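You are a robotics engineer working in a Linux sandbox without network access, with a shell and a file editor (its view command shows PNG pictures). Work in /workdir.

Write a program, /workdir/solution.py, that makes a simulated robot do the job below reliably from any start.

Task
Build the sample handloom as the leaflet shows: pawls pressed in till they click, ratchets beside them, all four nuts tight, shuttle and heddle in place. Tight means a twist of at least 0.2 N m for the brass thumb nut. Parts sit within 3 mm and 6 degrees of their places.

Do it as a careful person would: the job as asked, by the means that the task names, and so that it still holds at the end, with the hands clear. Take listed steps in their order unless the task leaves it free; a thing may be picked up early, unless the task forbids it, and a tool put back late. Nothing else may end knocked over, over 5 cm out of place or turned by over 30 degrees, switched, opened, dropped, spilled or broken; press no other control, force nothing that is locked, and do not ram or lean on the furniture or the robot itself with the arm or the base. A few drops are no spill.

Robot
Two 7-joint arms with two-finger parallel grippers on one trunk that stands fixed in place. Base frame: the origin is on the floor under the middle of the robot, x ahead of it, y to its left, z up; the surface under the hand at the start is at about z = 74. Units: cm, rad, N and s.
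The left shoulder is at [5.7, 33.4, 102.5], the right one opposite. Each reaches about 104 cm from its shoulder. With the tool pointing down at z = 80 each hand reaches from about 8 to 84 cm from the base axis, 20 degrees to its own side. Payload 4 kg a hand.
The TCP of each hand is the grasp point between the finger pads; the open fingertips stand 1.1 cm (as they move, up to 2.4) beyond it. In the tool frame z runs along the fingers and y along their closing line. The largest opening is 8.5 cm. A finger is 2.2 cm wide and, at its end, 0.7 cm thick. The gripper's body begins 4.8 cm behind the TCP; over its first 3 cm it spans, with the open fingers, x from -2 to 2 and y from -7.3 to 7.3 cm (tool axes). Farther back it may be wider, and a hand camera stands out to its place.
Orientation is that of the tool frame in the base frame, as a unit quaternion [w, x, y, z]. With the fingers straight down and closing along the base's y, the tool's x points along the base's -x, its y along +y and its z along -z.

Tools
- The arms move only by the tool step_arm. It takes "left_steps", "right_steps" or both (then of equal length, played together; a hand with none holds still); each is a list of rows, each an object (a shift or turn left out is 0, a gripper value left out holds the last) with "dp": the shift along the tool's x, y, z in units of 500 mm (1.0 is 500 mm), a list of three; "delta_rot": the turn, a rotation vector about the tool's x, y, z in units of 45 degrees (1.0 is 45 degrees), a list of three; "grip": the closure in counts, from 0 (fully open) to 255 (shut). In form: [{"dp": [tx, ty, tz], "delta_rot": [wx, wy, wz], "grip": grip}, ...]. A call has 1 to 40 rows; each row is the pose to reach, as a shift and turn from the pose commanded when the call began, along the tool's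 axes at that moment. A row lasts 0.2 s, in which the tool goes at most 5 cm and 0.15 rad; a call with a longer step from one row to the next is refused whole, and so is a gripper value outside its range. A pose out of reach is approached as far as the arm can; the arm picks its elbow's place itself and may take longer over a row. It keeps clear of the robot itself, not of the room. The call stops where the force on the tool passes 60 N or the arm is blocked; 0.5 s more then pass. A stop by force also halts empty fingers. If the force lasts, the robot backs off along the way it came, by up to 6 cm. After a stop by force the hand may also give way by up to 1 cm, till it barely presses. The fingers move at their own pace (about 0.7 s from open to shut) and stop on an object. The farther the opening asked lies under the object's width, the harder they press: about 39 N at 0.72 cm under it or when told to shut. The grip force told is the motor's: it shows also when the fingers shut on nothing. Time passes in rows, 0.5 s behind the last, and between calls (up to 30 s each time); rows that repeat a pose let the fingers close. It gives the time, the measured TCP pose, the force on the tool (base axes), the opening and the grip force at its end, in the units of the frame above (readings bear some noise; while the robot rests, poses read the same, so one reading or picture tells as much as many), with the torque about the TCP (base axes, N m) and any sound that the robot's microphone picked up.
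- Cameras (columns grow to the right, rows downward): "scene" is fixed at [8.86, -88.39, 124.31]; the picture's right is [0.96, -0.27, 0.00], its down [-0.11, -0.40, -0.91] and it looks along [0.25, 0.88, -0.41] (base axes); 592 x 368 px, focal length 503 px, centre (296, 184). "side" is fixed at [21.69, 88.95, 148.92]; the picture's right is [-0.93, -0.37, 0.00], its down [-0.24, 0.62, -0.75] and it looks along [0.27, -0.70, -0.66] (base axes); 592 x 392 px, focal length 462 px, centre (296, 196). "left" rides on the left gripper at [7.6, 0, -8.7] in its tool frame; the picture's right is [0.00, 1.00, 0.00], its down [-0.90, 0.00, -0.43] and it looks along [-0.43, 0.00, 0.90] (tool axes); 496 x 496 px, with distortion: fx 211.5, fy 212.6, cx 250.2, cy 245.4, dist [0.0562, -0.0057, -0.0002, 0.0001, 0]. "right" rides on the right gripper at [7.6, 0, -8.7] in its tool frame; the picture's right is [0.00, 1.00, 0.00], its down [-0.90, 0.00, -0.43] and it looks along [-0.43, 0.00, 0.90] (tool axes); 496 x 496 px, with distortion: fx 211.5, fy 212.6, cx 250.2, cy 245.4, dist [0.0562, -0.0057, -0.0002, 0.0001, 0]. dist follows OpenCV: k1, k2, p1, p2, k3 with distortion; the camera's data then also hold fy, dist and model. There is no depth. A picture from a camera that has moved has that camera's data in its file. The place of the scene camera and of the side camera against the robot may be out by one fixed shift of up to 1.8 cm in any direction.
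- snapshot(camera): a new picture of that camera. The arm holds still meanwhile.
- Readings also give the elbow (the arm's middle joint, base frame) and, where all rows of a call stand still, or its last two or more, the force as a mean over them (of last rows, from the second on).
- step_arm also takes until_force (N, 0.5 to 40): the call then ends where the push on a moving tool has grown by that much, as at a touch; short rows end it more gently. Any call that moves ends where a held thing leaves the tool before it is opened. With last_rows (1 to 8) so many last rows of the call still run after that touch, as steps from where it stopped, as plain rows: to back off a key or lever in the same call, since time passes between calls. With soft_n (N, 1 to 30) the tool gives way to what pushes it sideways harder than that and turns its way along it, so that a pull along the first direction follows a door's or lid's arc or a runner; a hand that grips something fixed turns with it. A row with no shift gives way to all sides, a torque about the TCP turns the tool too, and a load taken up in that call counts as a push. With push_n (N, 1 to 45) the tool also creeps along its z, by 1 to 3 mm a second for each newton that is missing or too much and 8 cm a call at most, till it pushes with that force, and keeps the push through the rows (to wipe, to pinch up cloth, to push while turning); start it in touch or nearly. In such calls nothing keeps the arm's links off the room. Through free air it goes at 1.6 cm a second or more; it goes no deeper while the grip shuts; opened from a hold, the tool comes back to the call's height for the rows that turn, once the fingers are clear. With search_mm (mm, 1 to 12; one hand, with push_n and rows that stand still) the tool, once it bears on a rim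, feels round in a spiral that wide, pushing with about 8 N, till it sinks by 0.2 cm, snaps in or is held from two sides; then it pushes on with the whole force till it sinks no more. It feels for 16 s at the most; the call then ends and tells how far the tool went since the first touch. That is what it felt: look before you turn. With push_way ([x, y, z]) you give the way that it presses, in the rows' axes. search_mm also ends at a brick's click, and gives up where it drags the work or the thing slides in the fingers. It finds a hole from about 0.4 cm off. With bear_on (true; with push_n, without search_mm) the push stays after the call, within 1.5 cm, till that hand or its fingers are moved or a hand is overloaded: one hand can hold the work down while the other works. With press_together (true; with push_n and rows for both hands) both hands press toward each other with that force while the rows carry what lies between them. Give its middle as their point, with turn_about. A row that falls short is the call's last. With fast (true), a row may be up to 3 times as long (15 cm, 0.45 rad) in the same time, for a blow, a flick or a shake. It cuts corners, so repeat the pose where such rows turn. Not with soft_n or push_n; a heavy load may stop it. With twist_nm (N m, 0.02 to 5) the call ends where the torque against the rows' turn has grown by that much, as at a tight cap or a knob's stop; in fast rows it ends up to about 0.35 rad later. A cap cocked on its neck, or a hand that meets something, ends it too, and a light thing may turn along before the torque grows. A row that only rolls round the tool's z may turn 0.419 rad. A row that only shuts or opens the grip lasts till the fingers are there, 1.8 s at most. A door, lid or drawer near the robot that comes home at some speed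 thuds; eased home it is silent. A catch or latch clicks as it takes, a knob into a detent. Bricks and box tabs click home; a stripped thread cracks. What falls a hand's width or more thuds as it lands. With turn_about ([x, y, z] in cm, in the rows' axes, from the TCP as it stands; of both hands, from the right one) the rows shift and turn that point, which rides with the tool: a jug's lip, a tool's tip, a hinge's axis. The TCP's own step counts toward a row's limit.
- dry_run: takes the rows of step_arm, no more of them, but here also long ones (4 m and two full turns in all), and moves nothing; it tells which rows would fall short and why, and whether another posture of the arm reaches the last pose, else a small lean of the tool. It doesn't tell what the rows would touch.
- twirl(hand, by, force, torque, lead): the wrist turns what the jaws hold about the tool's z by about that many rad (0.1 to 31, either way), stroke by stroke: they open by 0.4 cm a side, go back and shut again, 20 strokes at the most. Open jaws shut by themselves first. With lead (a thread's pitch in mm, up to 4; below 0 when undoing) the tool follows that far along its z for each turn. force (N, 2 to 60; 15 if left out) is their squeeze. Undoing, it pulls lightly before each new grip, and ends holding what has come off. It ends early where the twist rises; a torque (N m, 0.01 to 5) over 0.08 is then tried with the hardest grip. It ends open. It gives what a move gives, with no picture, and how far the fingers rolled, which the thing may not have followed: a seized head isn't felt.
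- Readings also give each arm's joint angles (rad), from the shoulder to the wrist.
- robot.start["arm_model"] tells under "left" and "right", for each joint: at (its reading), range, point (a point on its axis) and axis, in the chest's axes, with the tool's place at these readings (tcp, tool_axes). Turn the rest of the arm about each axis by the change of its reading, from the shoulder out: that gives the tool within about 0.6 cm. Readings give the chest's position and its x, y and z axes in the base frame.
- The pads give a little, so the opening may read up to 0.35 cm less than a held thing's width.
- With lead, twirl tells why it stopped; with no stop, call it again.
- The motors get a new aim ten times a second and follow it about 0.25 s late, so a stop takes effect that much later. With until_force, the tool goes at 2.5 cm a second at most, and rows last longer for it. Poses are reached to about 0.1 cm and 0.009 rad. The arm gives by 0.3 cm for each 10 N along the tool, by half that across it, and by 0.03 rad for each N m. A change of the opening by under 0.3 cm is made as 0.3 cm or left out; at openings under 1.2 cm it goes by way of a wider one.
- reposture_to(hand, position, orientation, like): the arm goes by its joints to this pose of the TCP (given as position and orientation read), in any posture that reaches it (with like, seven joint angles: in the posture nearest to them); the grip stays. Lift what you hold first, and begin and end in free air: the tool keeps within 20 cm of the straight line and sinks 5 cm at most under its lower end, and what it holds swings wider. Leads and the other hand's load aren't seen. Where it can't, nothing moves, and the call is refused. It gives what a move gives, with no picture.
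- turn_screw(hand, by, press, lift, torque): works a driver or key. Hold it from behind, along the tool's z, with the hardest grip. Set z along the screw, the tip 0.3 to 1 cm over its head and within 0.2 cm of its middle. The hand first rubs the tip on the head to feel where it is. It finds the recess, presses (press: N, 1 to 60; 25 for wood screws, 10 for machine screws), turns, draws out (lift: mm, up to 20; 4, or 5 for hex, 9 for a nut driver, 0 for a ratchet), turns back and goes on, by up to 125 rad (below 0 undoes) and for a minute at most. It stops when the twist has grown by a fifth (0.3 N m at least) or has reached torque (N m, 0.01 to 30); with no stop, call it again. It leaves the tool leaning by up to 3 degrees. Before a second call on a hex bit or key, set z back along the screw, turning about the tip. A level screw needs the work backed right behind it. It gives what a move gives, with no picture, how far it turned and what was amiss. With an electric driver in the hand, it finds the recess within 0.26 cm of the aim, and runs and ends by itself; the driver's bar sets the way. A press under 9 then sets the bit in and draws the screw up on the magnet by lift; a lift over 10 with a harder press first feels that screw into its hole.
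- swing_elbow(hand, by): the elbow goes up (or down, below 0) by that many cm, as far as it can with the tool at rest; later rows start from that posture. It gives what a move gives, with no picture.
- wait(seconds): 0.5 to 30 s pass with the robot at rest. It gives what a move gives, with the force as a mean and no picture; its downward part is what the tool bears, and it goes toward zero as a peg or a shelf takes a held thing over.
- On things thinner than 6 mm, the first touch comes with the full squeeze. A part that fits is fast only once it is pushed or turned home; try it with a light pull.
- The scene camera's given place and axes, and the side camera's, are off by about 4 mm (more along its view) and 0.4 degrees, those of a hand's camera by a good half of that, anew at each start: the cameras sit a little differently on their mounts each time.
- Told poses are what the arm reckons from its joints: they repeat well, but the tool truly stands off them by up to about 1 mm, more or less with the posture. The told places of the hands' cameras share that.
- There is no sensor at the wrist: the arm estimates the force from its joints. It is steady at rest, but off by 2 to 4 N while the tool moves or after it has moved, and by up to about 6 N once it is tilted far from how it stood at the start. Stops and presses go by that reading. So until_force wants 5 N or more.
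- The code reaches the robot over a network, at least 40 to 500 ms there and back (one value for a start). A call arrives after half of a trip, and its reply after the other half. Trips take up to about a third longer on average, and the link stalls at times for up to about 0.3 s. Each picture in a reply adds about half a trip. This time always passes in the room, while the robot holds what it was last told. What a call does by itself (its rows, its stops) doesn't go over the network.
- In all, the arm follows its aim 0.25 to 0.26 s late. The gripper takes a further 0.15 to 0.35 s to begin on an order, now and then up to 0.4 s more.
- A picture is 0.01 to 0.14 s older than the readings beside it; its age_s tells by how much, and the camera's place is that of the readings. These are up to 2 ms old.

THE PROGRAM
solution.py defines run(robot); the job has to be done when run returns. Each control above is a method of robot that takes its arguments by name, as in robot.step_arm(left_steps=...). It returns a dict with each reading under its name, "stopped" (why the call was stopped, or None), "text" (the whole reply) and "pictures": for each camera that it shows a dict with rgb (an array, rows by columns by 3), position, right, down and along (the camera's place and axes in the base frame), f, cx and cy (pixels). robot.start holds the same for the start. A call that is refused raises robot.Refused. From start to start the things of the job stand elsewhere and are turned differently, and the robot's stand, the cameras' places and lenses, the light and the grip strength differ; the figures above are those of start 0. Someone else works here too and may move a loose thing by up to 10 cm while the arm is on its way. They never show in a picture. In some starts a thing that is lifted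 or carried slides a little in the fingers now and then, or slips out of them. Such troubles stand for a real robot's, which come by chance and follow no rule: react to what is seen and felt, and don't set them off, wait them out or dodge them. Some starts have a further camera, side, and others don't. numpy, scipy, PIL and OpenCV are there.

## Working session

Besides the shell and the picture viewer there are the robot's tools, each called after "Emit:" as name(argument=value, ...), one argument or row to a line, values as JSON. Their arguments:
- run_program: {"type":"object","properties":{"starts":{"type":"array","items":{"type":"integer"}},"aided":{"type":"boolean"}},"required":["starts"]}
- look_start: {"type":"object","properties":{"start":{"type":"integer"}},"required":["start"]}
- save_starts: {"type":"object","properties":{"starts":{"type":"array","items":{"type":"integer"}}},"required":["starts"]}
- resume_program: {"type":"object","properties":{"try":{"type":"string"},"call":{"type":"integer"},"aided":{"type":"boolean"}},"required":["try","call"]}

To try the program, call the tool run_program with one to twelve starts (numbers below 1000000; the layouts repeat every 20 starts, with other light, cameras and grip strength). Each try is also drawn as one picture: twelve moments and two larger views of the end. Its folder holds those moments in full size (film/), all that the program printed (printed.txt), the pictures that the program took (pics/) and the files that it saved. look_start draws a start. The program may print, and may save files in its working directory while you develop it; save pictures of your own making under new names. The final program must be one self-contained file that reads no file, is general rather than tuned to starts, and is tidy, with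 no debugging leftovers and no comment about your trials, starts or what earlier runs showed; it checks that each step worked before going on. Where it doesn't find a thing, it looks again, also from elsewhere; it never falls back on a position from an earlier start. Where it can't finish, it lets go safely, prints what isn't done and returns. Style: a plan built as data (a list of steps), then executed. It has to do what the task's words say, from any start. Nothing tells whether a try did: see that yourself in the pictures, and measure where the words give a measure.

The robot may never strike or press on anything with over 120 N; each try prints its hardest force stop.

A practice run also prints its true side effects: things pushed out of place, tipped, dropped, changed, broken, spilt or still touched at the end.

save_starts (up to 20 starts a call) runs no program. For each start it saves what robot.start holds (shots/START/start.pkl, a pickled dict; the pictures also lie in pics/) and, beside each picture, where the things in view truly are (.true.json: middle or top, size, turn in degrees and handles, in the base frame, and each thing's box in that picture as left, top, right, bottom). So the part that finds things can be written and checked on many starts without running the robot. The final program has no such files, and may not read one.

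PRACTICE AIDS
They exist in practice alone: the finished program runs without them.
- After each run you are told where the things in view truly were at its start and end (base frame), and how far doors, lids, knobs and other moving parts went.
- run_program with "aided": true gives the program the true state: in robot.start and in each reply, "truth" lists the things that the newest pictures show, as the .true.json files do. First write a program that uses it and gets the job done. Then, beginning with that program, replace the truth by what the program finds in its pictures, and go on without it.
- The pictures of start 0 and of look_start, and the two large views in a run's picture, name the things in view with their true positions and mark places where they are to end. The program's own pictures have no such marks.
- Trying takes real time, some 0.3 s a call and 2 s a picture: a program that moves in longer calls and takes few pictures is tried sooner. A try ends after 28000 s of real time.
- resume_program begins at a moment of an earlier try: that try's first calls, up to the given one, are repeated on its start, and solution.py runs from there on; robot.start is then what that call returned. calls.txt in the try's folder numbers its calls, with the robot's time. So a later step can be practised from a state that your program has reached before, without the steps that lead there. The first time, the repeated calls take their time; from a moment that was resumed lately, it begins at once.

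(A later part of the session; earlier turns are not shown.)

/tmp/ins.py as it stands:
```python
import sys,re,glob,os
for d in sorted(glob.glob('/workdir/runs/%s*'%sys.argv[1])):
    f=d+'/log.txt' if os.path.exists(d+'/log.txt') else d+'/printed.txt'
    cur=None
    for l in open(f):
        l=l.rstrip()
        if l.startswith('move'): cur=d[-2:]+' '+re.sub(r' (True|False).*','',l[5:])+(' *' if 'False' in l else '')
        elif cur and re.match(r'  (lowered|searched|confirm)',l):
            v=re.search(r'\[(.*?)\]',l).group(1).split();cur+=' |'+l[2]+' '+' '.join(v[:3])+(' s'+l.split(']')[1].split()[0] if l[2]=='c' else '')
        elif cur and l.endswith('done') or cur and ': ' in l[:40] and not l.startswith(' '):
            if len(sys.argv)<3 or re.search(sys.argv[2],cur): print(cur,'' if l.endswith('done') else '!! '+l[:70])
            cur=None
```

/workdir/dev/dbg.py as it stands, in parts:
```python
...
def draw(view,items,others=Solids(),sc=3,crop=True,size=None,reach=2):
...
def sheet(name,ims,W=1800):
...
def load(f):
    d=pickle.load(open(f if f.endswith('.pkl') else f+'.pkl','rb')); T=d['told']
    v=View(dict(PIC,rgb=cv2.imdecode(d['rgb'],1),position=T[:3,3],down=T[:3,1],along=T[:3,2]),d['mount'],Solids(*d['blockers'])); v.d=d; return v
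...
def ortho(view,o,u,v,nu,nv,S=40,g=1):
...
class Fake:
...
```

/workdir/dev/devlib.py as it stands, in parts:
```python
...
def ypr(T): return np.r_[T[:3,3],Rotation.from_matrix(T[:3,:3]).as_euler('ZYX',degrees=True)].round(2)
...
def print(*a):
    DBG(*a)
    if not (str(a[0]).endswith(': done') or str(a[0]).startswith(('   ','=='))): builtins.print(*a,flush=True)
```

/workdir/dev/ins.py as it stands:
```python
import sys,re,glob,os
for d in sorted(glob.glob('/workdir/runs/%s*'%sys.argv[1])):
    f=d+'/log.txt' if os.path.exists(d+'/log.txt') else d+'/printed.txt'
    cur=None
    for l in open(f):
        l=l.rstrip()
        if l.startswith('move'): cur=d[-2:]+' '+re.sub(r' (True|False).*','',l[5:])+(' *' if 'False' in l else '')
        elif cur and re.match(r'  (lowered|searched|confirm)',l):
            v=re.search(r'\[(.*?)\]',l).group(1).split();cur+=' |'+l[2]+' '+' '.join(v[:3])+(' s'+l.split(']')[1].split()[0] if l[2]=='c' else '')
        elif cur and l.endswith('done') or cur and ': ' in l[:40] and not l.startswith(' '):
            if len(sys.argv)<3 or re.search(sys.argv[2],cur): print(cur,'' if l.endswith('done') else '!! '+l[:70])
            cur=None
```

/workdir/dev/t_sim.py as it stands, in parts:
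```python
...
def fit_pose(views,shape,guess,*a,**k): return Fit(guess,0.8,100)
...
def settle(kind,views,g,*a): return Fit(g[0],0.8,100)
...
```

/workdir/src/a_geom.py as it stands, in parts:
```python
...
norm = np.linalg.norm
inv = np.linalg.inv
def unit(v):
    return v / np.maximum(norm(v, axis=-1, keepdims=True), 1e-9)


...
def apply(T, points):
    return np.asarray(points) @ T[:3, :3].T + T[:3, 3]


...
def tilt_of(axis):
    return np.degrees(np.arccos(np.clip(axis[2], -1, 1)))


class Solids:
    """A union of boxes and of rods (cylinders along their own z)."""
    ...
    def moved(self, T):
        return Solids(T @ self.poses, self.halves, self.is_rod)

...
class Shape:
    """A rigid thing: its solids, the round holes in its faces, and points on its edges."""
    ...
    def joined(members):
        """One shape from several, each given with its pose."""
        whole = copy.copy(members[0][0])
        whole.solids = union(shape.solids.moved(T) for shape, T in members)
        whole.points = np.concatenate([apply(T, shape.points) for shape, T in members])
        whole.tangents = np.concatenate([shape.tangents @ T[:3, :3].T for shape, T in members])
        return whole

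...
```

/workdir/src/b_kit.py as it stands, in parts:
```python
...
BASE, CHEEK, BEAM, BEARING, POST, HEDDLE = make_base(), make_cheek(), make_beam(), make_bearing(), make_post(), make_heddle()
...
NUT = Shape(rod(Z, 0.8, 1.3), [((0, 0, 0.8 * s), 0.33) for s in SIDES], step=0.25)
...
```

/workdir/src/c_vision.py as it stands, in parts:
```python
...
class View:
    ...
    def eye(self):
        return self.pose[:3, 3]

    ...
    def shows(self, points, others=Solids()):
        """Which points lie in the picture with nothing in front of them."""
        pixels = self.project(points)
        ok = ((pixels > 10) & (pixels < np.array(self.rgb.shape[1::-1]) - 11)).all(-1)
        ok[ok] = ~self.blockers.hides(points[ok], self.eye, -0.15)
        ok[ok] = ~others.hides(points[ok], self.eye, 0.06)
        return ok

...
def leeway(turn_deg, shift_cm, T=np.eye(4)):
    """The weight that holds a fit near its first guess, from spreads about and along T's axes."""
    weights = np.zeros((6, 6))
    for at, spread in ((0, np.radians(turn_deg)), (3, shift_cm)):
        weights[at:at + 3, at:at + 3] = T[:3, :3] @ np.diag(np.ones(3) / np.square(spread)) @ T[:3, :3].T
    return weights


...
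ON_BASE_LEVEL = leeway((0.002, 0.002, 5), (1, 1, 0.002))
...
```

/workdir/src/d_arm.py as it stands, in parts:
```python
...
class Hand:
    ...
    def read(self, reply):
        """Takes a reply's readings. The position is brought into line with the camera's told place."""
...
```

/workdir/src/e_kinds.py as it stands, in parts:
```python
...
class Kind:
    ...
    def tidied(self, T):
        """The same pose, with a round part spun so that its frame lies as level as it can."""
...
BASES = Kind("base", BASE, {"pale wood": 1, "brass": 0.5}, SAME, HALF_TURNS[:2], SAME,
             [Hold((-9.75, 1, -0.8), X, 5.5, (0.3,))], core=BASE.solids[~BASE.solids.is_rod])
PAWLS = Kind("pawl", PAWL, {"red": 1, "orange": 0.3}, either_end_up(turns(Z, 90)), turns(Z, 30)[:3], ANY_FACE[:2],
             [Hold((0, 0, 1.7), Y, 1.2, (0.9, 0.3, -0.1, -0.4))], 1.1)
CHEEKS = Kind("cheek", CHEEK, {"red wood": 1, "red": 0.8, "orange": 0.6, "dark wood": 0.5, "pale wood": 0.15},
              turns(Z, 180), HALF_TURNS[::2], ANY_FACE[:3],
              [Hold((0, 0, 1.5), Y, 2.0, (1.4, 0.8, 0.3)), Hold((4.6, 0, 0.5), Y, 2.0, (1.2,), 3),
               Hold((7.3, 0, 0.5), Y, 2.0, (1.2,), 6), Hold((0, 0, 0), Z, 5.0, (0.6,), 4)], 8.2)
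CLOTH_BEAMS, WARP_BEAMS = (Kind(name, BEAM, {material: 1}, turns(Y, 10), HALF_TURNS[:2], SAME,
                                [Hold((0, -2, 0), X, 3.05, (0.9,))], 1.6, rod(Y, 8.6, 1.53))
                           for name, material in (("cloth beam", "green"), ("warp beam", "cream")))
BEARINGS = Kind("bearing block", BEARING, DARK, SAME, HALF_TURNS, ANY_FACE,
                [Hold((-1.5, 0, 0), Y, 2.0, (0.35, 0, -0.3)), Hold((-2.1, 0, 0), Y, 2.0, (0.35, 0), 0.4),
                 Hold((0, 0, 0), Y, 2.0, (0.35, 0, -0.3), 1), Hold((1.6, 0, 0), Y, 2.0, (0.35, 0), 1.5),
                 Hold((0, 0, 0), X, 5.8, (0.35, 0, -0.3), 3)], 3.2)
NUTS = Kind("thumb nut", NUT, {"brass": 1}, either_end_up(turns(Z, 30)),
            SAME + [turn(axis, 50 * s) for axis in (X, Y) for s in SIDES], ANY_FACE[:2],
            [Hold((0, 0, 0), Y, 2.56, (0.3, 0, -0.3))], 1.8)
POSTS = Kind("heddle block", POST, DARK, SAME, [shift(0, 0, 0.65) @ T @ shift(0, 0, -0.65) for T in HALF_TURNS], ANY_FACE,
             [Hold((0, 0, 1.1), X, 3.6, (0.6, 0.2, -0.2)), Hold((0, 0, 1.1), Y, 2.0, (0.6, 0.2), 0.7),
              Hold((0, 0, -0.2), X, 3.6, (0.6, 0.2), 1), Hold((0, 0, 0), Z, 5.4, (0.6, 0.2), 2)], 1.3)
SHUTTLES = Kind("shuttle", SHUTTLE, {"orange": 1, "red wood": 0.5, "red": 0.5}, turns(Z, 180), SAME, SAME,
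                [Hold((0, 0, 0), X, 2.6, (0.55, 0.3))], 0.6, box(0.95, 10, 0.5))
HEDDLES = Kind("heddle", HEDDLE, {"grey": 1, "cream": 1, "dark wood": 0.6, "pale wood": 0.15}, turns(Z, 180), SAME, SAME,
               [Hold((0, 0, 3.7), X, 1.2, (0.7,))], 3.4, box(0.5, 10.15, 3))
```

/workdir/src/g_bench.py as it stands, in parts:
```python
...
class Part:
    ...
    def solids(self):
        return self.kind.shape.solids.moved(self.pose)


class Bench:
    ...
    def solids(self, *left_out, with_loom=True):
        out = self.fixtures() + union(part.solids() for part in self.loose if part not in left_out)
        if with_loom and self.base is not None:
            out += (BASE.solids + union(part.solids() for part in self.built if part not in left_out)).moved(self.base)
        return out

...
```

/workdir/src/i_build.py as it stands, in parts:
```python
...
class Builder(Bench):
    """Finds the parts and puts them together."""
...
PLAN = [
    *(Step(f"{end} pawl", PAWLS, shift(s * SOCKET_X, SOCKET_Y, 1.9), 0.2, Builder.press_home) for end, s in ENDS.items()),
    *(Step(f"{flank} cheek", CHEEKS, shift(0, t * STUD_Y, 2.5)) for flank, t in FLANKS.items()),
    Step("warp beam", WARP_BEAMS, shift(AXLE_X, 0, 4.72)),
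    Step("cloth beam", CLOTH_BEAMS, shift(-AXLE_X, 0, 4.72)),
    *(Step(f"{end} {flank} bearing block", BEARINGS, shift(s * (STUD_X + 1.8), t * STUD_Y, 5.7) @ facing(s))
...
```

```bash
cd /workdir; python3 dev/ins.py 018 'pawl|bearing|cheek' | cut -c1-230; grep -h 'searched' runs/018*/printed.txt | sed 's/.*first touch: [^]]*\]//' | sed 's/row [0-9]//; s/(\(left\|right\) hand)//' | sort | uniq -c
```

```text
20 back pawl right |l 0.03 -0.01 1.05 |s -0.05 -0.15 0.97 |l -0.01 0.01 0.8 |s -0.96 -0.2 -0.1 |c 0.03 0.03 -0.02 s0.85 
20 front pawl right !! front pawl: the pawl has slid too far in the fingers
20 front pawl left |l 0.02 -0.03 0.11 |c -0.02 0.02 -0.03 s0.78 
20 left cheek left |l -0.05 0.04 -0.11 |c -0.04 0.04 -0.08 s0.76 
20 right cheek left |l 0 0.02 -0.08 |c -0.01 0.04 -0.09 s0.79 
20 back left bearing block left |l 0.01 0.03 2.85 |s -0.06 -0.01 1.3 |s -0.24 -0.06 1.35 |l -0.07 0.04 2.74 |s -0.08 -0.02 1.34 |s 0.03 -0.06 1.33 |l -0.07 -0.03 2.76 |s -0.1 0.03 -0.01 |c -0.05 0 0.02 s0.53 
20 front left bearing block left !! front left bearing block: the bearing block is not squarely between th
20 front left bearing block left !! front left bearing block: the bearing block is not squarely between th
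20 front left bearing block left |l -0.06 0.04 1.11 |s -0.15 0.03 0.06 |c -0.04 0 0.04 s0.67 
20 back right bearing block left |l 0.07 0.04 2.85 |s -0.01 0.04 1.33 |s -0.13 0.09 0.01 |c -0.04 0.04 -0.1 s0.75 
20 front right bearing block left |l -0.08 -0.06 2.4 |s -0.17 -0.14 -0.43 |c -0.12 0.05 -0.01 s0.68 
21 back pawl left !! back pawl: the pawl has slid too far in the fingers
21 back pawl right |l -0.03 0 0.94 |s -0.03 0.05 0.07 |c 0.04 0 -0.05 s0.84 
21 front pawl right !! front pawl: the pawl has slid too far in the fingers
21 front pawl left !! front pawl: the loom is not where it was
21 front pawl right |l -0.01 -0.02 0.88 |s -0.09 -0.03 -0.02 |c 0.02 0 -0.02 s0.73 
21 left cheek left |l 0.05 -0.03 6.36 |s -0.05 -0.03 -0.05 |c -0.04 -0.08 -0.02 s0.73 
21 right cheek left |l 0.05 -0.06 7.87 |s -0.14 0.03 -0.11 |c -0.07 -0.01 -0.07 s0.78 
21 back left bearing block left |l -0.04 -0.01 3.07 |s -0.24 0.05 0.41 |s -0.16 -0.35 0.21 |c -0.1 -0.03 -0.05 s0.54 
21 front left bearing block left |l 0.1 0.03 2.85 |s -0.13 0 0.32 |s -0.23 -0.03 -0.25 |c -0.03 0.04 0.03 s0.59 
21 back right bearing block left |l 0 0 2.45 |s -0.17 0.05 0.93 |s -0.44 0.2 -0.4 |c -0.05 0.02 -0.05 s0.71 
21 front right bearing block left |l -0.02 -0.08 2.36 |s -0.1 -0.21 -0.42 |c -0.07 0.04 -0.04 s0.74 
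22 back pawl right |l 0.01 -0.01 0.08 |c 0.04 -0.01 -0.03 s0.84 
22 front pawl right |l -0.02 0.04 0.95 |s -0.38 0 -0.02 |c 0 -0.02 -0.02 s0.83 
22 left cheek left |l -0.04 -0.02 0.01 |c 0 0 -0.09 s0.83 
22 right cheek left |l -0.07 0.04 6.32 |s -0.01 0.06 -0.13 |c -0.07 0.03 -0.06 s0.84 
23 back pawl left !! back pawl: the pawl has slid too far in the fingers
23 back pawl right |l 0.04 -0.03 0.06 |c 0.05 -0.01 -0.03 s0.70 
23 front pawl right !! front pawl: the loom is not where it was
23 front pawl left !! front pawl: the loom is not where it was
23 front pawl left !! front pawl: the loom is not where it was
23 front pawl left !! front pawl: the loom is not where it was
23 front pawl left |l 0.05 -0.02 0.09 |c -0.01 0 -0.05 s0.79 
23 left cheek left |l 0.16 -0.02 5.86 |s -0.01 0.12 -0.1 |c 0.06 -0.04 -0.08 s0.72 
23 right cheek left |l 0.05 0.03 -0.11 |c 0.01 0.02 -0.06 s0.79 
23 back left bearing block left |l 0.02 -0.05 1.39 |s -0.37 0.29 0.29 |s -0.39 0.6 0.02 |c -0.05 0.08 -0.07 s0.54 
23 front left bearing block left |l -0.01 0.08 1.37 |s -0.15 -0.03 -0.02 |c -0.03 0 0.03 s0.50 
23 back right bearing block left |l 0.01 -0.07 2.54 |s 0.43 0.04 1.01 |s 0.4 0.06 -0.36 |c -0.03 0.05 -0.08 s0.72 
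23 front right bearing block left |l -0.06 0.01 1.32 |s -0.07 -0.02 -0.12 |c -0.11 0.03 -0.12 s0.83 
30 back pawl right |l 0.05 0.04 0.91 |s -0.21 -0.16 0.87 |l 0.06 -0.03 0.86 |s -0.3 0.12 -0.12 |c 0 0.04 -0.03 s0.78 
30 front pawl right |l -0.05 0.04 1.1 |s -0.38 -0.09 0.1 |c 0.04 0 0 s0.79 
30 left cheek left |l 0.03 -0.04 6.36 |s 0.02 0 -0.09 |c 0.05 -0.01 -0.06 s0.82 
32 back pawl right |l 0 -0.06 0.86 |s -0.28 0.01 -0.13 |c 0.02 0 -0.02 s0.82 
32 front pawl right |l 0.01 -0.03 0.81 |s 0.36 0.07 -0.03 |c 0.03 0 -0.02 s0.82 
32 left cheek left |l -0.06 0 -0.01 |c -0.04 -0.03 -0.08 s0.82 
32 right cheek left |l -0.06 0.04 -0.04 |c -0.01 0.02 -0.1 s0.81 
34 back pawl right |l 0.09 -0.02 0.68 |s -0.06 -0.13 0.59 |l 0.02 0.01 0.37 |c 0.01 -0.03 0 s0.63 !! Stopped: the back pawl is in its place, but did not go home. Not done:
39 back pawl left |l -0.06 0.07 0.65 |s -0.16 -0.14 -0.29 |c -0.02 -0.01 -0.05 s0.76 
39 front pawl right !! front pawl: the loom is not where it was
39 front pawl right |l 0.02 -0.05 0.89 |s -0.07 -0.02 0.01 |c 0.02 0.01 -0.02 s0.74 
39 left cheek left |l 0.01 0.08 -0.07 |c 0.02 0.06 -0.1 s0.76 
     14 
      2  | stopped in  : it sank and bears again, or is held
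      6  | stopped in  : it sank and bears again, or is held 
      2  | stopped in  : it sank and bears again, or is held f
      8  | stopped in  : it sank and bears again, or is held fr
     12  | stopped in  : it sank and bears again, or is held fro
      7  | stopped in  : it sank and bears again, or is held from
      1  | stopped in  : it sank and bears again, or is held from 
```

```bash
cd /workdir; sed -n '/== state07/,/== state08/p;/== state10/,$p' runs/018_start20/printed.txt | grep -v '^    \[v'  | cut -c1-220
```

```text
== state07 at call 274
examined bearing block [28.21 40.38 74.34 -6.34 -8.31 -9.18] 0.42 2
examined bearing block [28.45 38.88 75.24 -179.88 20.21 -1.03] 0.32 3
found bearing block [27.21 35.3 75.41 165.46 0.01 0] 0.79
examined bearing block [46.92 41.82 75.32 -0.3 0 0] 0.84 2
move front left bearing block left True 3.36 [45.42 42.13 78.03 179.7 0 -170] [38.38 19.7 84.83 -2.3 0 -180] (-1.50 0 0) 3.40
  take left [46.93 41.82 75.4 -0.48 0 0] by [0.01 0 0.08 -0.18 0 0] 0.79 0.68 76
front left bearing block: the bearing block is not squarely between the fingers
  base [45.44 7.86 76.39 -2.22] by [0.03 -0.05 0.08] 0.64 3147
examined bearing block [46.95 41.09 75.37 0.68 0 0] 0.83 2
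move front left bearing block left True 3.34 [45.44 41.37 78.08 0.68 0 170] [38.39 19.64 84.83 177.78 0 180] (-1.50 0 0) 3.40
  take left [46.94 41.09 75.37 0.73 0 0] by [0 0 0 0.04 0 0] 0.81 0.73 72
front left bearing block: the bearing block is not squarely between the fingers
  base [45.39 7.86 76.39 -2.2] by [-0.04 0 0.01] 0.64 3202
examined bearing block [47.25 39.93 75.35 6.75 0 0] 0.72 2
move front left bearing block left True 5.76 [47.19 40.43 77.24 -83.25 -15 -180] [36.82 19.2 83.98 87.8 -15 180] (0 0 0) 7.20
  take left [47.24 39.94 75.36 6.51 0 0] by [-0.01 0.01 0.01 -0.24 0 0] 0.75 0.77 62
  held 5.81 [0 0 -0.01 0 0 0.3]
  in hand ([0.02 0 0 0 -0.01 0] 0.54) ([-0.05 0 0.2 0 -1.08 0] 0.71) 66
  base [45.37 7.82 76.39 -2.1] by [-0.02 -0.04 0.11] 0.61 514
  lowered [-0.06 0.04 1.11 0.15 -0.12 0.13] [0 0.2 4.9]
  searched [-0.15 0.03 0.06 -0.02 -1.78 -0.18] time_s: 609.8 | the left tool went since the first touch: [0.16, 0.01, -1.02] | stopped in row 3 (left hand): it sank and bears again, or is held from
  base [45.37 7.85 76.39 -2.14] by [0 0.02 -0.04] 0.62 509
  confirm [-0.04 0 0.04 -0.22 -0.23 -1.41] 0.67 74
front left bearing block: done
time 612.40 cpu 49.28
== state08 at call 340
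== state10 at call 474
examined thumb nut [52.84 -33.38 75.35 0 0 0] 0.26 2
examined thumb nut [52.8 -33.4 75.61 5.36 6.4 0] 0.27 3
found thumb nut [54.1 -32.35 75.56 0 0 0] 0.68
move back left nut right True 0.95 [54.1 -32.35 77.67 90 0 180] [52.98 19.11 85.69 87.66 0 180] (0 0 0) 3.96
  take right [54.1 -32.35 75.55 -90 0 -180] by [0 -0.01 0.01 0 0 0] 0.68 0.67 71
  held 2.72 [-0.03 0 -0.02 0 -0.24 0]
  in hand ([0 0 0 0 0 0] 0.62) ([-0.11 0 0.43 0 -7.75 0] 0.66) 51
  base [45.35 7.92 76.38 -2] by [0.04 0.01 0.33] 0.70 634
  lowered [-0.01 -0.01 -0.56 -0.31 -0.32 0.25] [-0.8 -0.6 5.1]
  twirled 0.26 [52.97 19.17 85.97 -112.18 0.64 179.46] [-0.5 -1.8 0.8] time_s: 953.5 | fingers rolled: 16.057 | strokes: 6
  twirled 0.49 [52.96 19.18 85.74 -112.43 1.14 179.94] [0.3 -1.5 -0.2] time_s: 1013.4 | fingers rolled: 12.566 | strokes: 5
  twirled 0.61 [52.97 19.15 85.62 -36.47 0 -179.28] [-1.1 0.3 -0.6] time_s: 1073.9 | fingers rolled: 8.762 | strokes: 6 | stopped: the twist at the wrist rose to the torque asked for
  base [45.34 8 76.38 -2.21] by [-0.02 0.07 -0.2] 0.75 511
  confirm [0.02 -0.01 0 -0.01 0.8 -1.05] 0.72 71
back left nut: done
time 1075.10 cpu 86.67
== state11 at call 499
examined thumb nut [40.43 -37.03 75.45 -56.32 90 0] 0.31 2
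examined thumb nut [40.75 -37.42 75.65 117.8 25.15 0] 0.27 3
found thumb nut [41.98 -36.46 75.56 -21.23 1.2 0] 0.76
move front left nut right True 0.13 [42.02 -36.47 77.67 -81.24 0.6 178.96] [38.58 19.77 85.69 -62.21 0 -180] (0 0 0) 3.96
  take right [41.97 -36.46 75.54 98.76 -0.99 -178.49] by [0 -0.01 0.02 0 0.39 0.46] 0.79 0.77 61
  held 2.75 [-0.01 0 0.09 0 -0.12 0]
  in hand ([0.01 0 0 0 -0.01 0] 0.58) ([-0.06 0 0.36 0 -6.03 0] 0.65) 51
  base [45.36 7.97 76.38 -2.12] by [0.03 -0.03 0.08] 0.67 545
  lowered [0.06 0.02 -0.6 -0.02 0.14 0.02] [0.2 0.6 2.2]
  twirled 0.17 [38.55 19.74 86.21 -111.85 0.54 -179.36] [0.1 -1.5 -0.3] time_s: 1170.1 | fingers rolled: 13.439 | strokes: 5
  twirled 0.29 [38.59 19.71 86.09 46.67 -0.69 -179.55] [0 -0.8 1.4] time_s: 1245.9 | fingers rolled: 12.758 | strokes: 7 | stopped: the twist at the wrist rose to the torque asked for
  base [45.34 7.96 76.38 -1.98] by [-0.02 -0.01 0.14] 0.64 757
  confirm [-0.01 -0.01 -0.02 0 -0.84 0.09] 0.69 72
front left nut: done
time 1247.20 cpu 89.53
== state12 at call 522
examined thumb nut [32.02 -33.98 75.51 0 0 0] 0.30 2
examined thumb nut [32.74 -33.94 75.56 0 0 0] 0.29 3
found thumb nut [33.38 -33.13 75.55 15.71 1.2 0] 0.75
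move back right nut right True 0.59 [33.42 -33.12 77.66 45.71 1.04 -179.4] [52.13 -3.78 85.69 58.02 0 -180] (0 0 0) 3.96
  take right [33.38 -33.13 75.55 -134.28 -1.47 179.27] by [0 0 0 0 0.43 -0.13] 0.79 0.82 59
  held 2.65 [0.07 0 0.06 0 0.29 0]
  in hand ([-0.01 0 0 0 0 0] 0.60) ([-0.29 0 0.47 0 -3.92 0] 0.64) 47
  base [45.26 7.97 76.38 -1.95] by [-0.08 0 0.03] 0.60 653
  lowered [0.05 -0.01 -0.5 0.15 0.15 0.21] [0.3 -0.8 1.3]
  twirled 0.19 [51.98 -3.82 86.06 -162.05 0.15 -179.51] [0.5 -0.8 0.2] time_s: 1342.1 | fingers rolled: 16.406 | strokes: 6
  twirled 0.39 [52.02 -3.83 85.86 -162.39 -0.24 -179.92] [-0.3 0.6 1.6] time_s: 1401.8 | fingers rolled: 12.566 | strokes: 5
  twirled 0.50 [52.05 -3.87 85.75 -78.8 -0.19 179.41] [-0.5 -1 1.1] time_s: 1454.7 | fingers rolled: 8.552 | strokes: 5 | stopped: the twist at the wrist rose to the torque asked for
  base [45.28 8 76.38 -2.06] by [0.02 0.03 -0.1] 0.64 791
  confirm [0.03 -0.03 0.02 0 -1.1 -0.23] 0.76 69
back right nut: done
time 1456.00 cpu 92.27
== state13 at call 545
examined thumb nut [47.2 -39.05 74.73 0 0 0] 0.88 2
move front right nut right True 0.86 [47.2 -39.05 77.44 -60 0 -180] [37.68 -3.24 86.29 -62.06 0 -180] (0 0 0) 3.96
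  take right [47.21 -39.05 74.74 120 0 180] by [0 0 -0.01 0 0 0] 0.80 0.69 71
  held 2.72 [0.03 0 0.03 0 0.02 0]
  in hand ([0.01 0 0 0 0 0] 0.57) ([0.06 0 0.43 0 -7.49 0] 0.66) 55
  base [45.33 7.99 76.38 -2.23] by [0.04 0 -0.18] 0.63 880
  lowered [0 -0.02 -0.58 0.03 0.26 0.28] [0.8 -1.8 -0.1]
  twirled 0.20 [37.72 -3.28 86.71 -172.66 0.28 179.21] [0.3 -0.8 0.4] time_s: 1542.0 | fingers rolled: 14.486 | strokes: 6
  twirled 0.34 [37.66 -3.29 86.57 -173.12 0.38 179.45] [1.1 -1 1.4] time_s: 1601.8 | fingers rolled: 12.566 | strokes: 5
  twirled 0.17 [37.69 -3.31 86.74 -28.23 0.75 -178.42] [-0.5 -0.8 1.5] time_s: 1669.0 | fingers rolled: 10.996 | strokes: 5 | stopped: the grip shut on nothing
  twirled 0.14 [37.69 -3.31 86.77 -28.23 0.75 -178.42] [-0.6 -1 1.5] time_s: 1671.2 | fingers rolled: 0.0 | strokes: 0 | stopped: the jaws are shut, and hold nothing
  base [45.34 8.01 76.38 -2.16] by [0.01 0.02 0.08] 0.68 1015
  confirm [-0.01 0.02 0 0 0.84 -0.62] 0.73 62
Stopped: the front right nut is in its place, but did not go home. Not done: front right nut, left heddle block, right heddle block, shuttle, heddle.
```

```bash
cd /workdir; sed -n '/== state11/,$p' runs/018_start21/printed.txt | grep -v '^    \[v'  | cut -c1-220; cat runs/018_start21/calls.txt | sed -n 535,545p | cut -c1-250
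```

```text
== state11 at call 537
examined thumb nut [50.07 -44.72 73.94 32.63 41.9 0] 0.52 2
examined thumb nut [49.39 -44.87 75.73 35.87 66.84 0] 0.24 3
found thumb nut [51.13 -44.25 75.57 0 0 0] 0.71
move front left nut right True 0.05 [51.13 -44.25 77.68 30 0 180] [39.32 8.11 85.7 33.31 0 -180] (0 0 0) 3.96
  take right [51.14 -44.24 75.57 -150 0 -180] by [-0.01 0 0.01 0 0 0] 0.70 0.69 71
  held 2.62 [0.06 0 -0.08 0 -0.03 0]
  in hand ([0.02 0 0 0 -0.01 0] 0.61) ([-0.21 0 0.53 0 -6.48 0] 0.72) 45
  base [47.16 -2.96 76.39 3.32] by [-0.01 0 0.01] 0.71 750
  lowered [-0.07 0.01 -0.54 0.08 -0.24 0.07] [-0.1 0.8 1.3]
  twirled 0.06 [39.32 8.15 86.1 -147.12 0.03 -179.28] [-1 0.4 -0.2] time_s: 1438.5 | fingers rolled: 15.708 | strokes: 6
  twirled 0.25 [39.29 8.09 85.91 -147.37 -0.22 179.94] [-0.1 1.3 -0.9] time_s: 1498.1 | fingers rolled: 12.566 | strokes: 5
  twirled 0.32 [39.25 8.11 85.84 17.02 -0.16 179.51] [-1.3 0.3 0] time_s: 1561.2 | fingers rolled: 9.634 | strokes: 6 | stopped: the twist at the wrist rose to the torque asked for
  base [47.16 -2.93 76.39 3.32] by [0 0.03 0] 0.70 727
  confirm [-0.01 -0.01 0.01 0 0.41 -0.18] 0.72 70
front left nut: done
time 1562.40 cpu 197.22
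== state12 at call 560
examined thumb nut [32.58 -49.12 75.09 -89.6 41.14 0] 0.76 2
move back right nut right False 4.41 [32.59 -50.05 76.98 90.4 -26.14 180] [41.82 -28.13 77.63 60.07 15 -180] (0 0 0) 3.96
  take right [32.57 -49.12 75.1 90.4 -41.21 -0.01] by [0.01 0.01 0 0 -0.07 -0.01] 0.74 0.66 73
  held 2.51 [0.03 0 0.03 0 0.02 0]
  in hand ([0 0 0 0 0.01 0] 0.58) ([-0.5 0 0.71 0 -2.75 0] 0.61) 45
  set down [41.55 -28.61 75.6 60.07 0 0] 0.02
examined thumb nut [41.47 -28.63 75.53 0 0 0] 0.86 2
move back right nut right True 0.10 [41.47 -28.63 77.63 30 0 -180] [55.01 -13.99 85.69 33.32 0 -180] (0 0 0) 3.96
  take right [41.46 -28.63 75.53 -150 0 180] by [0 0.01 0 0 0 0] 0.86 0.82 56
  held 2.74 [-0.05 0 0.03 0 0.06 0]
  in hand ([-0.01 0 0 0 0 0] 0.71) ([-0.19 0 0.48 0 -7.14 0] 0.71) 51
  base [47.12 -2.95 76.39 3.24] by [-0.03 -0.02 -0.08] 0.72 565
  lowered [-0.02 -0.02 -0.54 -0.01 -0.08 -0.07] [-0.3 0.9 0.4]
  twirled 0.25 [55 -14.05 86.01 -176.91 -0.45 179.64] [-0.8 -0.2 -0.2] time_s: 1675.0 | fingers rolled: 16.232 | strokes: 6
  twirled 0.36 [54.97 -14.07 85.9 -176.45 0.13 179.43] [-0.3 0.7 -0.3] time_s: 1735.2 | fingers rolled: 12.566 | strokes: 5
  twirled 0.39 [54.95 -14.09 85.87 -124.98 0.98 179.86] [-0.1 1.1 -0.7] time_s: 1788.9 | fingers rolled: 8.988 | strokes: 5 | stopped: the twist at the wrist rose to the torque asked for
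  base [47.09 -2.97 76.39 3.36] by [-0.03 -0.01 0.12] 0.66 856
  confirm [0.03 -0.02 0.01 0 -0.14 -0.17] 0.69 68
back right nut: done
time 1790.20 cpu 200.24
== state13 at call 598
examined thumb nut [61.26 -46.55 73.17 160.95 34.58 0] 0.63 2
examined thumb nut [60.89 -46.4 75.01 -6.44 74.64 0] 0.52 3
found thumb nut [61.73 -46.42 75.25 15.37 81 0] 0.58
move front right nut right False 6.81 [62.46 -46.22 77.21 15.37 21 180] [43.05 -29.66 77.95 90.07 -30 -180] (0 0 0) 3.96
  take right [61.7 -46.44 75.29 -164.6 -81.2 -1.38] by [0.05 0.01 -0.02 0.01 -0.2 -1.35] 0.54 0.44 72
  held 2.74 [0 0 0.07 0 0.01 0]
  in hand ([0 0 0 0 0 0] 0.35) ([-0.61 0 0.13 0 18.11 0] 0.57) 51
  set down [43.05 -28.6 76.13 -89.93 -30 0] 0.08
examined thumb nut [42.67 -29.79 75.52 0 0 0] 0.84 2
move front right nut right True 0.06 [42.67 -29.79 77.62 60 0 -180] [40.58 -14.87 85.69 63.36 0 -180] (0 0 0) 3.96
  take right [42.68 -29.79 75.52 -120 0 180] by [0 0 0 0 0 0] 0.84 0.78 56
  held 2.74 [0.02 0 0.02 0 -0.11 0]
  in hand ([0 0 0 0 0 0] 0.61) ([-0.09 0 0.25 0 -4.24 0] 0.68) 51
  base [47.09 -2.9 76.39 3.35] by [0.01 0.07 -0.01] 0.69 644
  lowered [0.03 0 -0.51 0.01 -0.01 -0.06] [-0.8 0.6 -0.8]
  twirled 0.12 [40.59 -14.82 86.11 163.45 -0.49 179.84] [-0.2 -0.4 -0.3] time_s: 1934.8 | fingers rolled: 17.104 | strokes: 6
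  twirled 0.20 [40.53 -14.85 86.03 163.32 -0.72 179.06] [-0.4 0.2 -0.9] time_s: 2008.0 | fingers rolled: 15.708 | strokes: 6
  twirled 0.19 [40.58 -14.89 86.04 -69.48 1.08 179.95] [0.1 1.3 -0.5] time_s: 2048.1 | fingers rolled: 4.957 | strokes: 4 | stopped: the twist at the wrist rose to the torque asked for
  base [47.21 -2.88 76.39 3.35] by [0.12 0.01 0] 0.63 894
  confirm [0.05 -0.01 -0.02 0 -1.08 -0.16] 0.70 69
front right nut: done
time 2049.40 cpu 205.91
== state14 at call 643
examined heddle block [61.06 30.79 76.61 100.6 0 0.01] 0.73 2
move left heddle block left True 0.48 [61.06 30.79 79.43 10.6 0.01 -180] [46.54 8.6 85.61 -86.65 0 -180] (0 0 1.10) 5.00
  take left [61.06 30.79 76.59 100.68 0 0.01] by [-0.01 0.01 -0.02 0.08 0 0] 0.72 0.68 124
  held 3.61 [0 0.02 -0.03 0 0 0.03]
  in hand ([0.01 0 0 0 -0.02 -0.01] 0.52) ([-0.23 0 0.36 0 -3.65 0] 0.58) 107
  base [47.1 -3.01 76.39 3.28] by [-0.12 -0.13 -0.07] 0.65 681
  lowered [0.01 -0.02 -0.01 -0.04 0.49 0.06] [0.5 1 1.1]
  base [47.1 -3.04 76.39 3.37] by [0 -0.03 0.09] 0.67 669
  confirm [-0.04 0.01 -0.04 0.47 0.26 -0.12] 0.68 124
left heddle block: done
time 2088.60 cpu 207.59
== state15 at call 665
examined heddle block [55.46 34.11 77.44 127.29 -0.54 22.37] 0.49 2
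examined heddle block [55.56 33.85 77.45 125.34 7.18 23.28] 0.41 3
found heddle block [55.9 34.47 77.56 127.12 -0.01 0] 0.68
move right heddle block left True 0.31 [55.9 34.47 80.37 -142.88 0 179.99] [47.78 -14.52 85.6 -86.63 0 -180] (0 0 1.10) 5.00
  take left [55.9 34.47 77.55 127.12 0 0] by [0 0 -0.01 0 0 0] 0.69 0.68 90
  held 3.61 [0 -0.07 0.04 0 0 -0.22]
  in hand ([0.01 0 0 -0.01 -0.02 0.01] 0.61) ([0.01 0 0.04 0 -0.26 0] 0.63) 65
  base [47.07 -3.02 76.39 3.5] by [-0.03 0.03 0.14] 0.57 870
  lowered [-0.03 -0.02 0.96 0.15 0.24 0.01] [0.6 1.4 -0.9]
  searched [-0.03 -0.05 -0.03 0.07 -0.24 -0.16] time_s: 2123.3 | the left tool went since the first touch: [0.04, 0.02, -1.02] | stopped in row 3 (left hand): it sank and bears again, or is held fro
  base [47.07 -3 76.39 3.42] by [0 0.02 -0.09] 0.58 859
  confirm [-0.03 -0.08 -0.03 -0.39 0.83 -0.41] 0.82 90
right heddle block: done
time 2125.90 cpu 211.70
== state16 at call 688
examined shuttle [44.4 -37.85 76.21 90.67 4.57 0.18] 0.65 2
move shuttle right True 0.51 [44.41 -37.7 78.05 -179.34 -0.18 -175.43] [43.28 -3.23 82.89 93.42 0 180] (0 0 0) 4.00
  take right [44.43 -37.85 76.2 -89.33 -4.79 0.09] by [0 0.03 0 -0.01 -0.22 0.26] 0.66 0.66 168
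  held 2.58 [0 -0.02 0 0 0 -0.12]
  in hand ([0 0 0 -0.02 -0.01 0] 0.73) ([0.01 0 -0.07 -0.02 -0.46 0] 0.73) 123
  base [47.1 -2.96 76.39 3.37] by [0.03 0.04 -0.05] 0.66 484
  lowered [0.03 -0.01 0.38 -0.11 -0.18 0.37] [-0.5 0.5 1.1]
  searched [0.18 0.26 0.17 0.05 0.56 -0.02] time_s: 2177.5 | the right tool went since the first touch: [-0.16, -0.27, -0.18]
  base [47.1 -2.95 76.39 3.39] by [0.01 0.01 0.02] 0.65 681
  confirm [0.13 0 0.08 -0.04 0.13 0.24] 0.67 165
shuttle: done
time 2180.50 cpu 212.72
== state17 at call 710
examined heddle [45.84 26.23 79.03 -89.15 0.02 -0.02] 0.71 2
move heddle left True 0.45 [45.85 26.23 84.48 -179.15 -0.02 179.98] [47.1 -2.95 92.04 93.39 0 180] (0 0 3.70) 2.60
  take left [45.86 26.2 79.1 -89.15 0.02 -0.02] by [0.03 0.01 0.07 0 0 0] 0.64 0.41 84
  held 1.22 [0 0.06 0.01 0 0 0.2]
  in hand ([0 0.01 0 0.11 0 0.04] 0.88) ([0 0.01 0 0.11 0 0.04] 0.88) 49
  base [47.08 -3.01 76.39 3.35] by [-0.03 -0.06 -0.04] 0.56 1100
  lowered [0 -0.02 -0.07 -0.06 -0.12 0.12] [-0.4 0.6 1]
  base [47.1 -3.01 76.39 3.37] by [0.03 0 0.02] 0.56 1080
  confirm [0.02 -0.03 0.01 -0.06 0.34 -0.85] 0.93 84
heddle: done
time 2222.60 cpu 214.02
535 1341.9 s twirl
536 1343.2 s step_arm
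537 1343.3 s snapshot
538 1349.2 s step_arm
539 1349.4 s snapshot
540 1352.0 s step_arm
541 1352.2 s snapshot
542 1356.3 s step_arm
543 1356.5 s snapshot
544 1359.3 s step_arm
545 1359.5 s snapshot
```

```bash
cd /workdir; grep -n -B3 -A3 'confirm' runs/018_start20/printed.txt | grep -E '\[v|confirm|done' | cut -c1-120 | sed -n 14,44p; cat > /tmp/st.py <<'E'
exec(open('/workdir/dev/dbg.py').read())
KS={k.name:k for k in (BASES,PAWLS,CHEEKS,CLOTH_BEAMS,WARP_BEAMS,BEARINGS,NUTS,POSTS,SHUTTLES,HEDDLES)}
def state(run,i):
    d=pickle.load(open(f'/workdir/runs/{run}/state{i:02d}.pkl','rb'));b=Builder(Fake(0))
    P=lambda L:[Part(KS[n],T,h,t) for n,T,h,t in L];H={h.name:h for h in b.hands}
    b.tray,b.base,b.loose,b.built=d['tray'],d['base'],P(d['loose']),P(d['built']);b.working=[H[n] for n in d['working']];b.failed=[(H[n],T) for n,T in d['failed']]
    for h,e in zip(b.hands,d['hands']): h.mount,h.offsets,h.bias=e['mount'],e['offsets'],e['bias'];h.arm.__dict__.update(e['arm']);h.read(e['reply'])
    b.n=d['n'][0];return b
def V(run,n): return load(f'/workdir/runs/{run}/v{n:03d}')
E
cp /tmp/st.py dev/st.py
```

```text
163:  confirm [-0.03 -0.04 0.08 0.72 0 -0.09] 0.59 142
164-warp beam: done
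179-    [v067 c238]
181:  confirm [0.03 -0.06 -0.15 -0.04 0 -0.11] 0.64 173
182-cloth beam: done
209-    [v074 c274]
211:  confirm [-0.05 0 0.02 0 -0.19 -0.01] 0.53 62
212-back left bearing block: done
255-    [v094 c340]
257:  confirm [-0.04 0 0.04 -0.22 -0.23 -1.41] 0.67 74
258-front left bearing block: done
318-    [v124 c441]
320:  confirm [-0.04 0.04 -0.1 0.45 -0.28 0.06] 0.75 65
321-back right bearing block: done
342-    [v132 c474]
344:  confirm [-0.12 0.05 -0.01 0.54 0.35 -0.64] 0.68 78
345-front right bearing block: done
365-    [v138 c499]
367:  confirm [0.02 -0.01 0 -0.01 0.8 -1.05] 0.72 71
368-back left nut: done
387-    [v144 c522]
389:  confirm [-0.01 -0.01 -0.02 0 -0.84 0.09] 0.69 72
390-front left nut: done
410-    [v150 c545]
412:  confirm [0.03 -0.03 0.02 0 -1.1 -0.23] 0.76 69
413-back right nut: done
431-    [v155 c567]
433:  confirm [-0.01 0.02 0 0 0.84 -0.62] 0.73 62
434-Stopped: the front right nut is in its place, but did not go home. Not done: front right nut, left heddle block, rig
```

```bash
cd /workdir; cat > /tmp/a.py <<'E'
exec(open('/workdir/dev/st.py').read())
R='018_start20';ims=[]
for i,n in ((8,94),(12,143),(12,144),(13,149)):
    b=state(R,i);v=V(R,n);T=b.base@PLAN[7].seat
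    ims.append(raw(v,4,T[:3,3],55))
    it=[(BEARING,T)]+([(NUT,b.base@PLAN[11].seat)] if n>=144 else [])
    ims.append(draw(v,it,b.solids(b.built[7]),sc=5,size=440))
sheet('a',ims)
E
python3 /tmp/a.py; ls runs/018_start20/film
```

```text
00_0s.png
01_41s.png
02_84s.png
03_155s.png
04_235s.png
05_330s.png
06_468s.png
07_652s.png
08_954s.png
09_1170s.png
10_1455s.png
11_1680s.png
```

View /workdir/v/a.png

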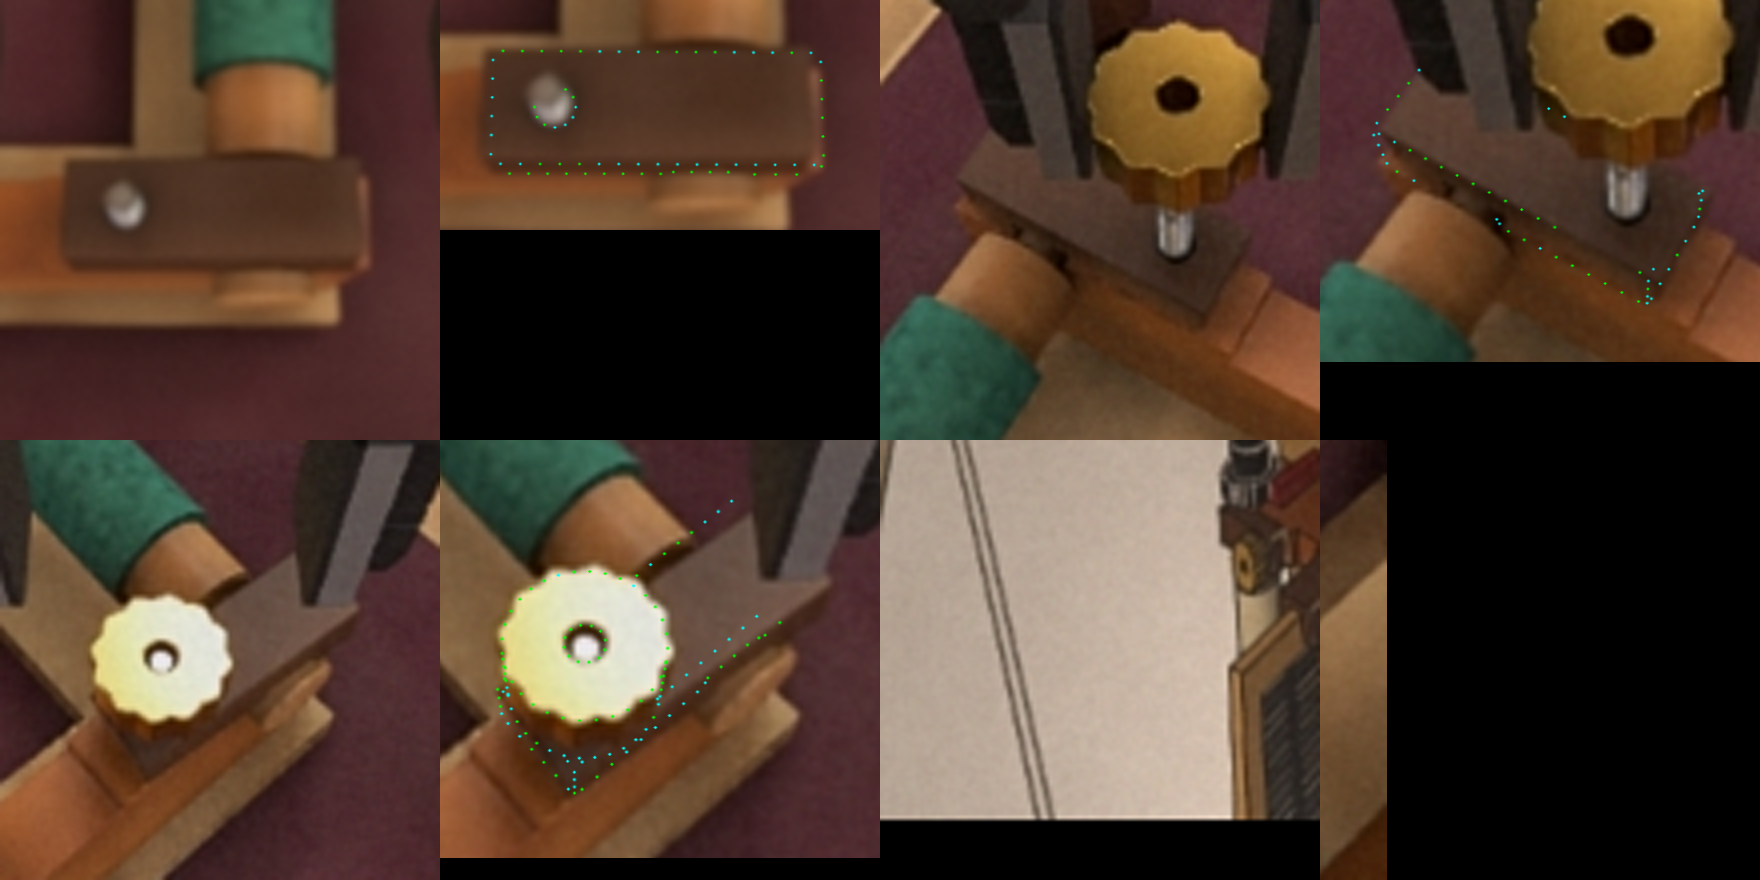

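```bash
cd /workdir; cat > /tmp/a.py <<'E'
exec(open('/workdir/dev/st.py').read())
R='018_start20';ims=[]
b=state(R,10);T=b.base@PLAN[7].seat
vs=[]
for n in range(94,150):
    v=V(R,n);d=norm(v.eye-T[:3,3])
    if d<32 and v.shows(apply(T,BEARING.skin),b.solids(b.built[7])).mean()>0.3:
        i=max(k for k in range(8,14) if k==8 or state(R,k-1).n<n);bb=state(R,min(i,13))
        loom=Shape.joined([(BASE,np.eye(4))]+[(p.kind.shape,p.pose) for p in bb.built[:6]])
        f=fit_pose([v],loom,bb.base,Solids(),ON_BASE_LEVEL,(8,5,4,3,2,2))
        v.told=b.base@inv(f.pose)@v.told;v.blockers=v.blockers.moved(b.base@inv(f.pose))
        print(n,'%.1f'%d,'tilt %.0f'%tilt_of(unit(v.eye-T[:3,3])),(v.eye-T[:3,3]).round(0),'%.2f'%f.support);vs.append((n,v))
for grp in ([v for n,v in vs if n<135],[v for n,v in vs if 135<=n<144],[v for n,v in vs if n>=144]):
  if grp:
    f=fit_pose(grp,BEARING,T,b.solids(b.built[7]),leeway(4,0.3),(5,4,3,2,2));print(len(grp),ypr(inv(T)@f.pose),f.support)
for n,v in vs[:12]: ims.append(raw(v,5,T[:3,3],35))
sheet('a',ims)
E
python3 /tmp/a.py
```

```text
94 17.2 tilt 11 [ 1.  3. 17.] 0.58
98 30.9 tilt 41 [  3. -20.  23.] 0.64
99 27.0 tilt 30 [13. -4. 23.] 0.60
100 23.4 tilt 19 [-2. -7. 22.] 0.67
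101 29.6 tilt 67 [-14.  24.  11.] 0.57
126 25.1 tilt 59 [-7. 21. 13.] 0.55
137 23.9 tilt 49 [17.  7. 16.] 0.63
143 18.0 tilt 29 [ 5. -7. 16.] 0.63
144 19.1 tilt 27 [ 7.  5. 17.] 0.61
6 [-0.04 -0.01  0.11 -0.61  0.55 -3.92] 0.5713824861949038
2 [-0.13 -0.03  0.2  -0.03 -2.5  -4.81] 0.7072031199629929
1 [ 0.05 -0.02 -0.    1.12 -0.67  1.64] 0.3583583037871386
```

View /workdir/v/a.png

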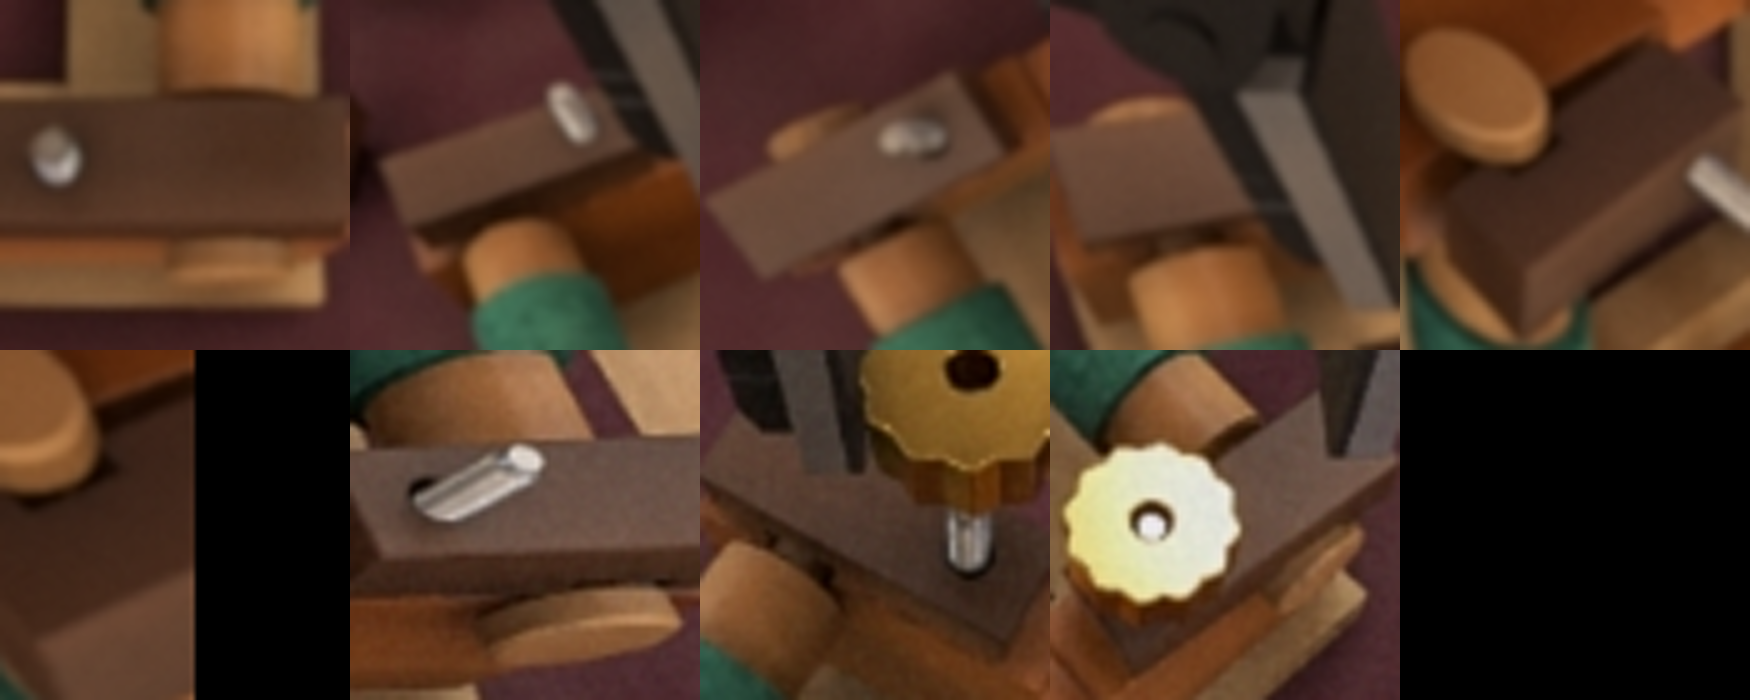

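```bash
cd /workdir; cat > /tmp/a.py <<'E'
exec(open('/workdir/dev/st.py').read())
ims=[]
for R,i in (('018_start21',4),('018_start20',5),('018_start23',4)):
    b=state(R,i);k=PLAN[i].kind;p=[p for p in b.loose if p.kind is k][0]
    vs=[V(R,b.n+j) for j in (1,2,3)]
    f=settle(k,vs,[p.pose],b.solids(p));T=k.tidied(f.pose);print(ypr(T),f.support)
    for v in vs[:2]:
        e=apply(inv(T),v.eye);print(e.round(1))
        a=unit(np.cross(Y,e*(1,0,1)));
        for y in (11.5,-13):
            ims.append(ortho(v,apply(T,(0,y,0)),T[:3,1],T[:3,:3]@a,9,5,S=49))
sheet('a',ims)
E
python3 /tmp/a.py
```

```text
[ 41.49 -23.24  77.15  90.73   0.    -0.04] 0.756673261115515
[-0.6  9.6 23.1]
[-0.7 -5.  23.2]
[ 40.5  -20.69  77.23 -90.4    0.    -0.01] 0.6453062190699872
[ 0.9  7.  22.9]
[-11.1   1.1  20.8]
[ 44.46 -18.69  76.4   90.69   0.    -0.01] 0.2721129586018829
[ 7.5 -0.1 23.7]
[-4.  -8.2 23. ]
```

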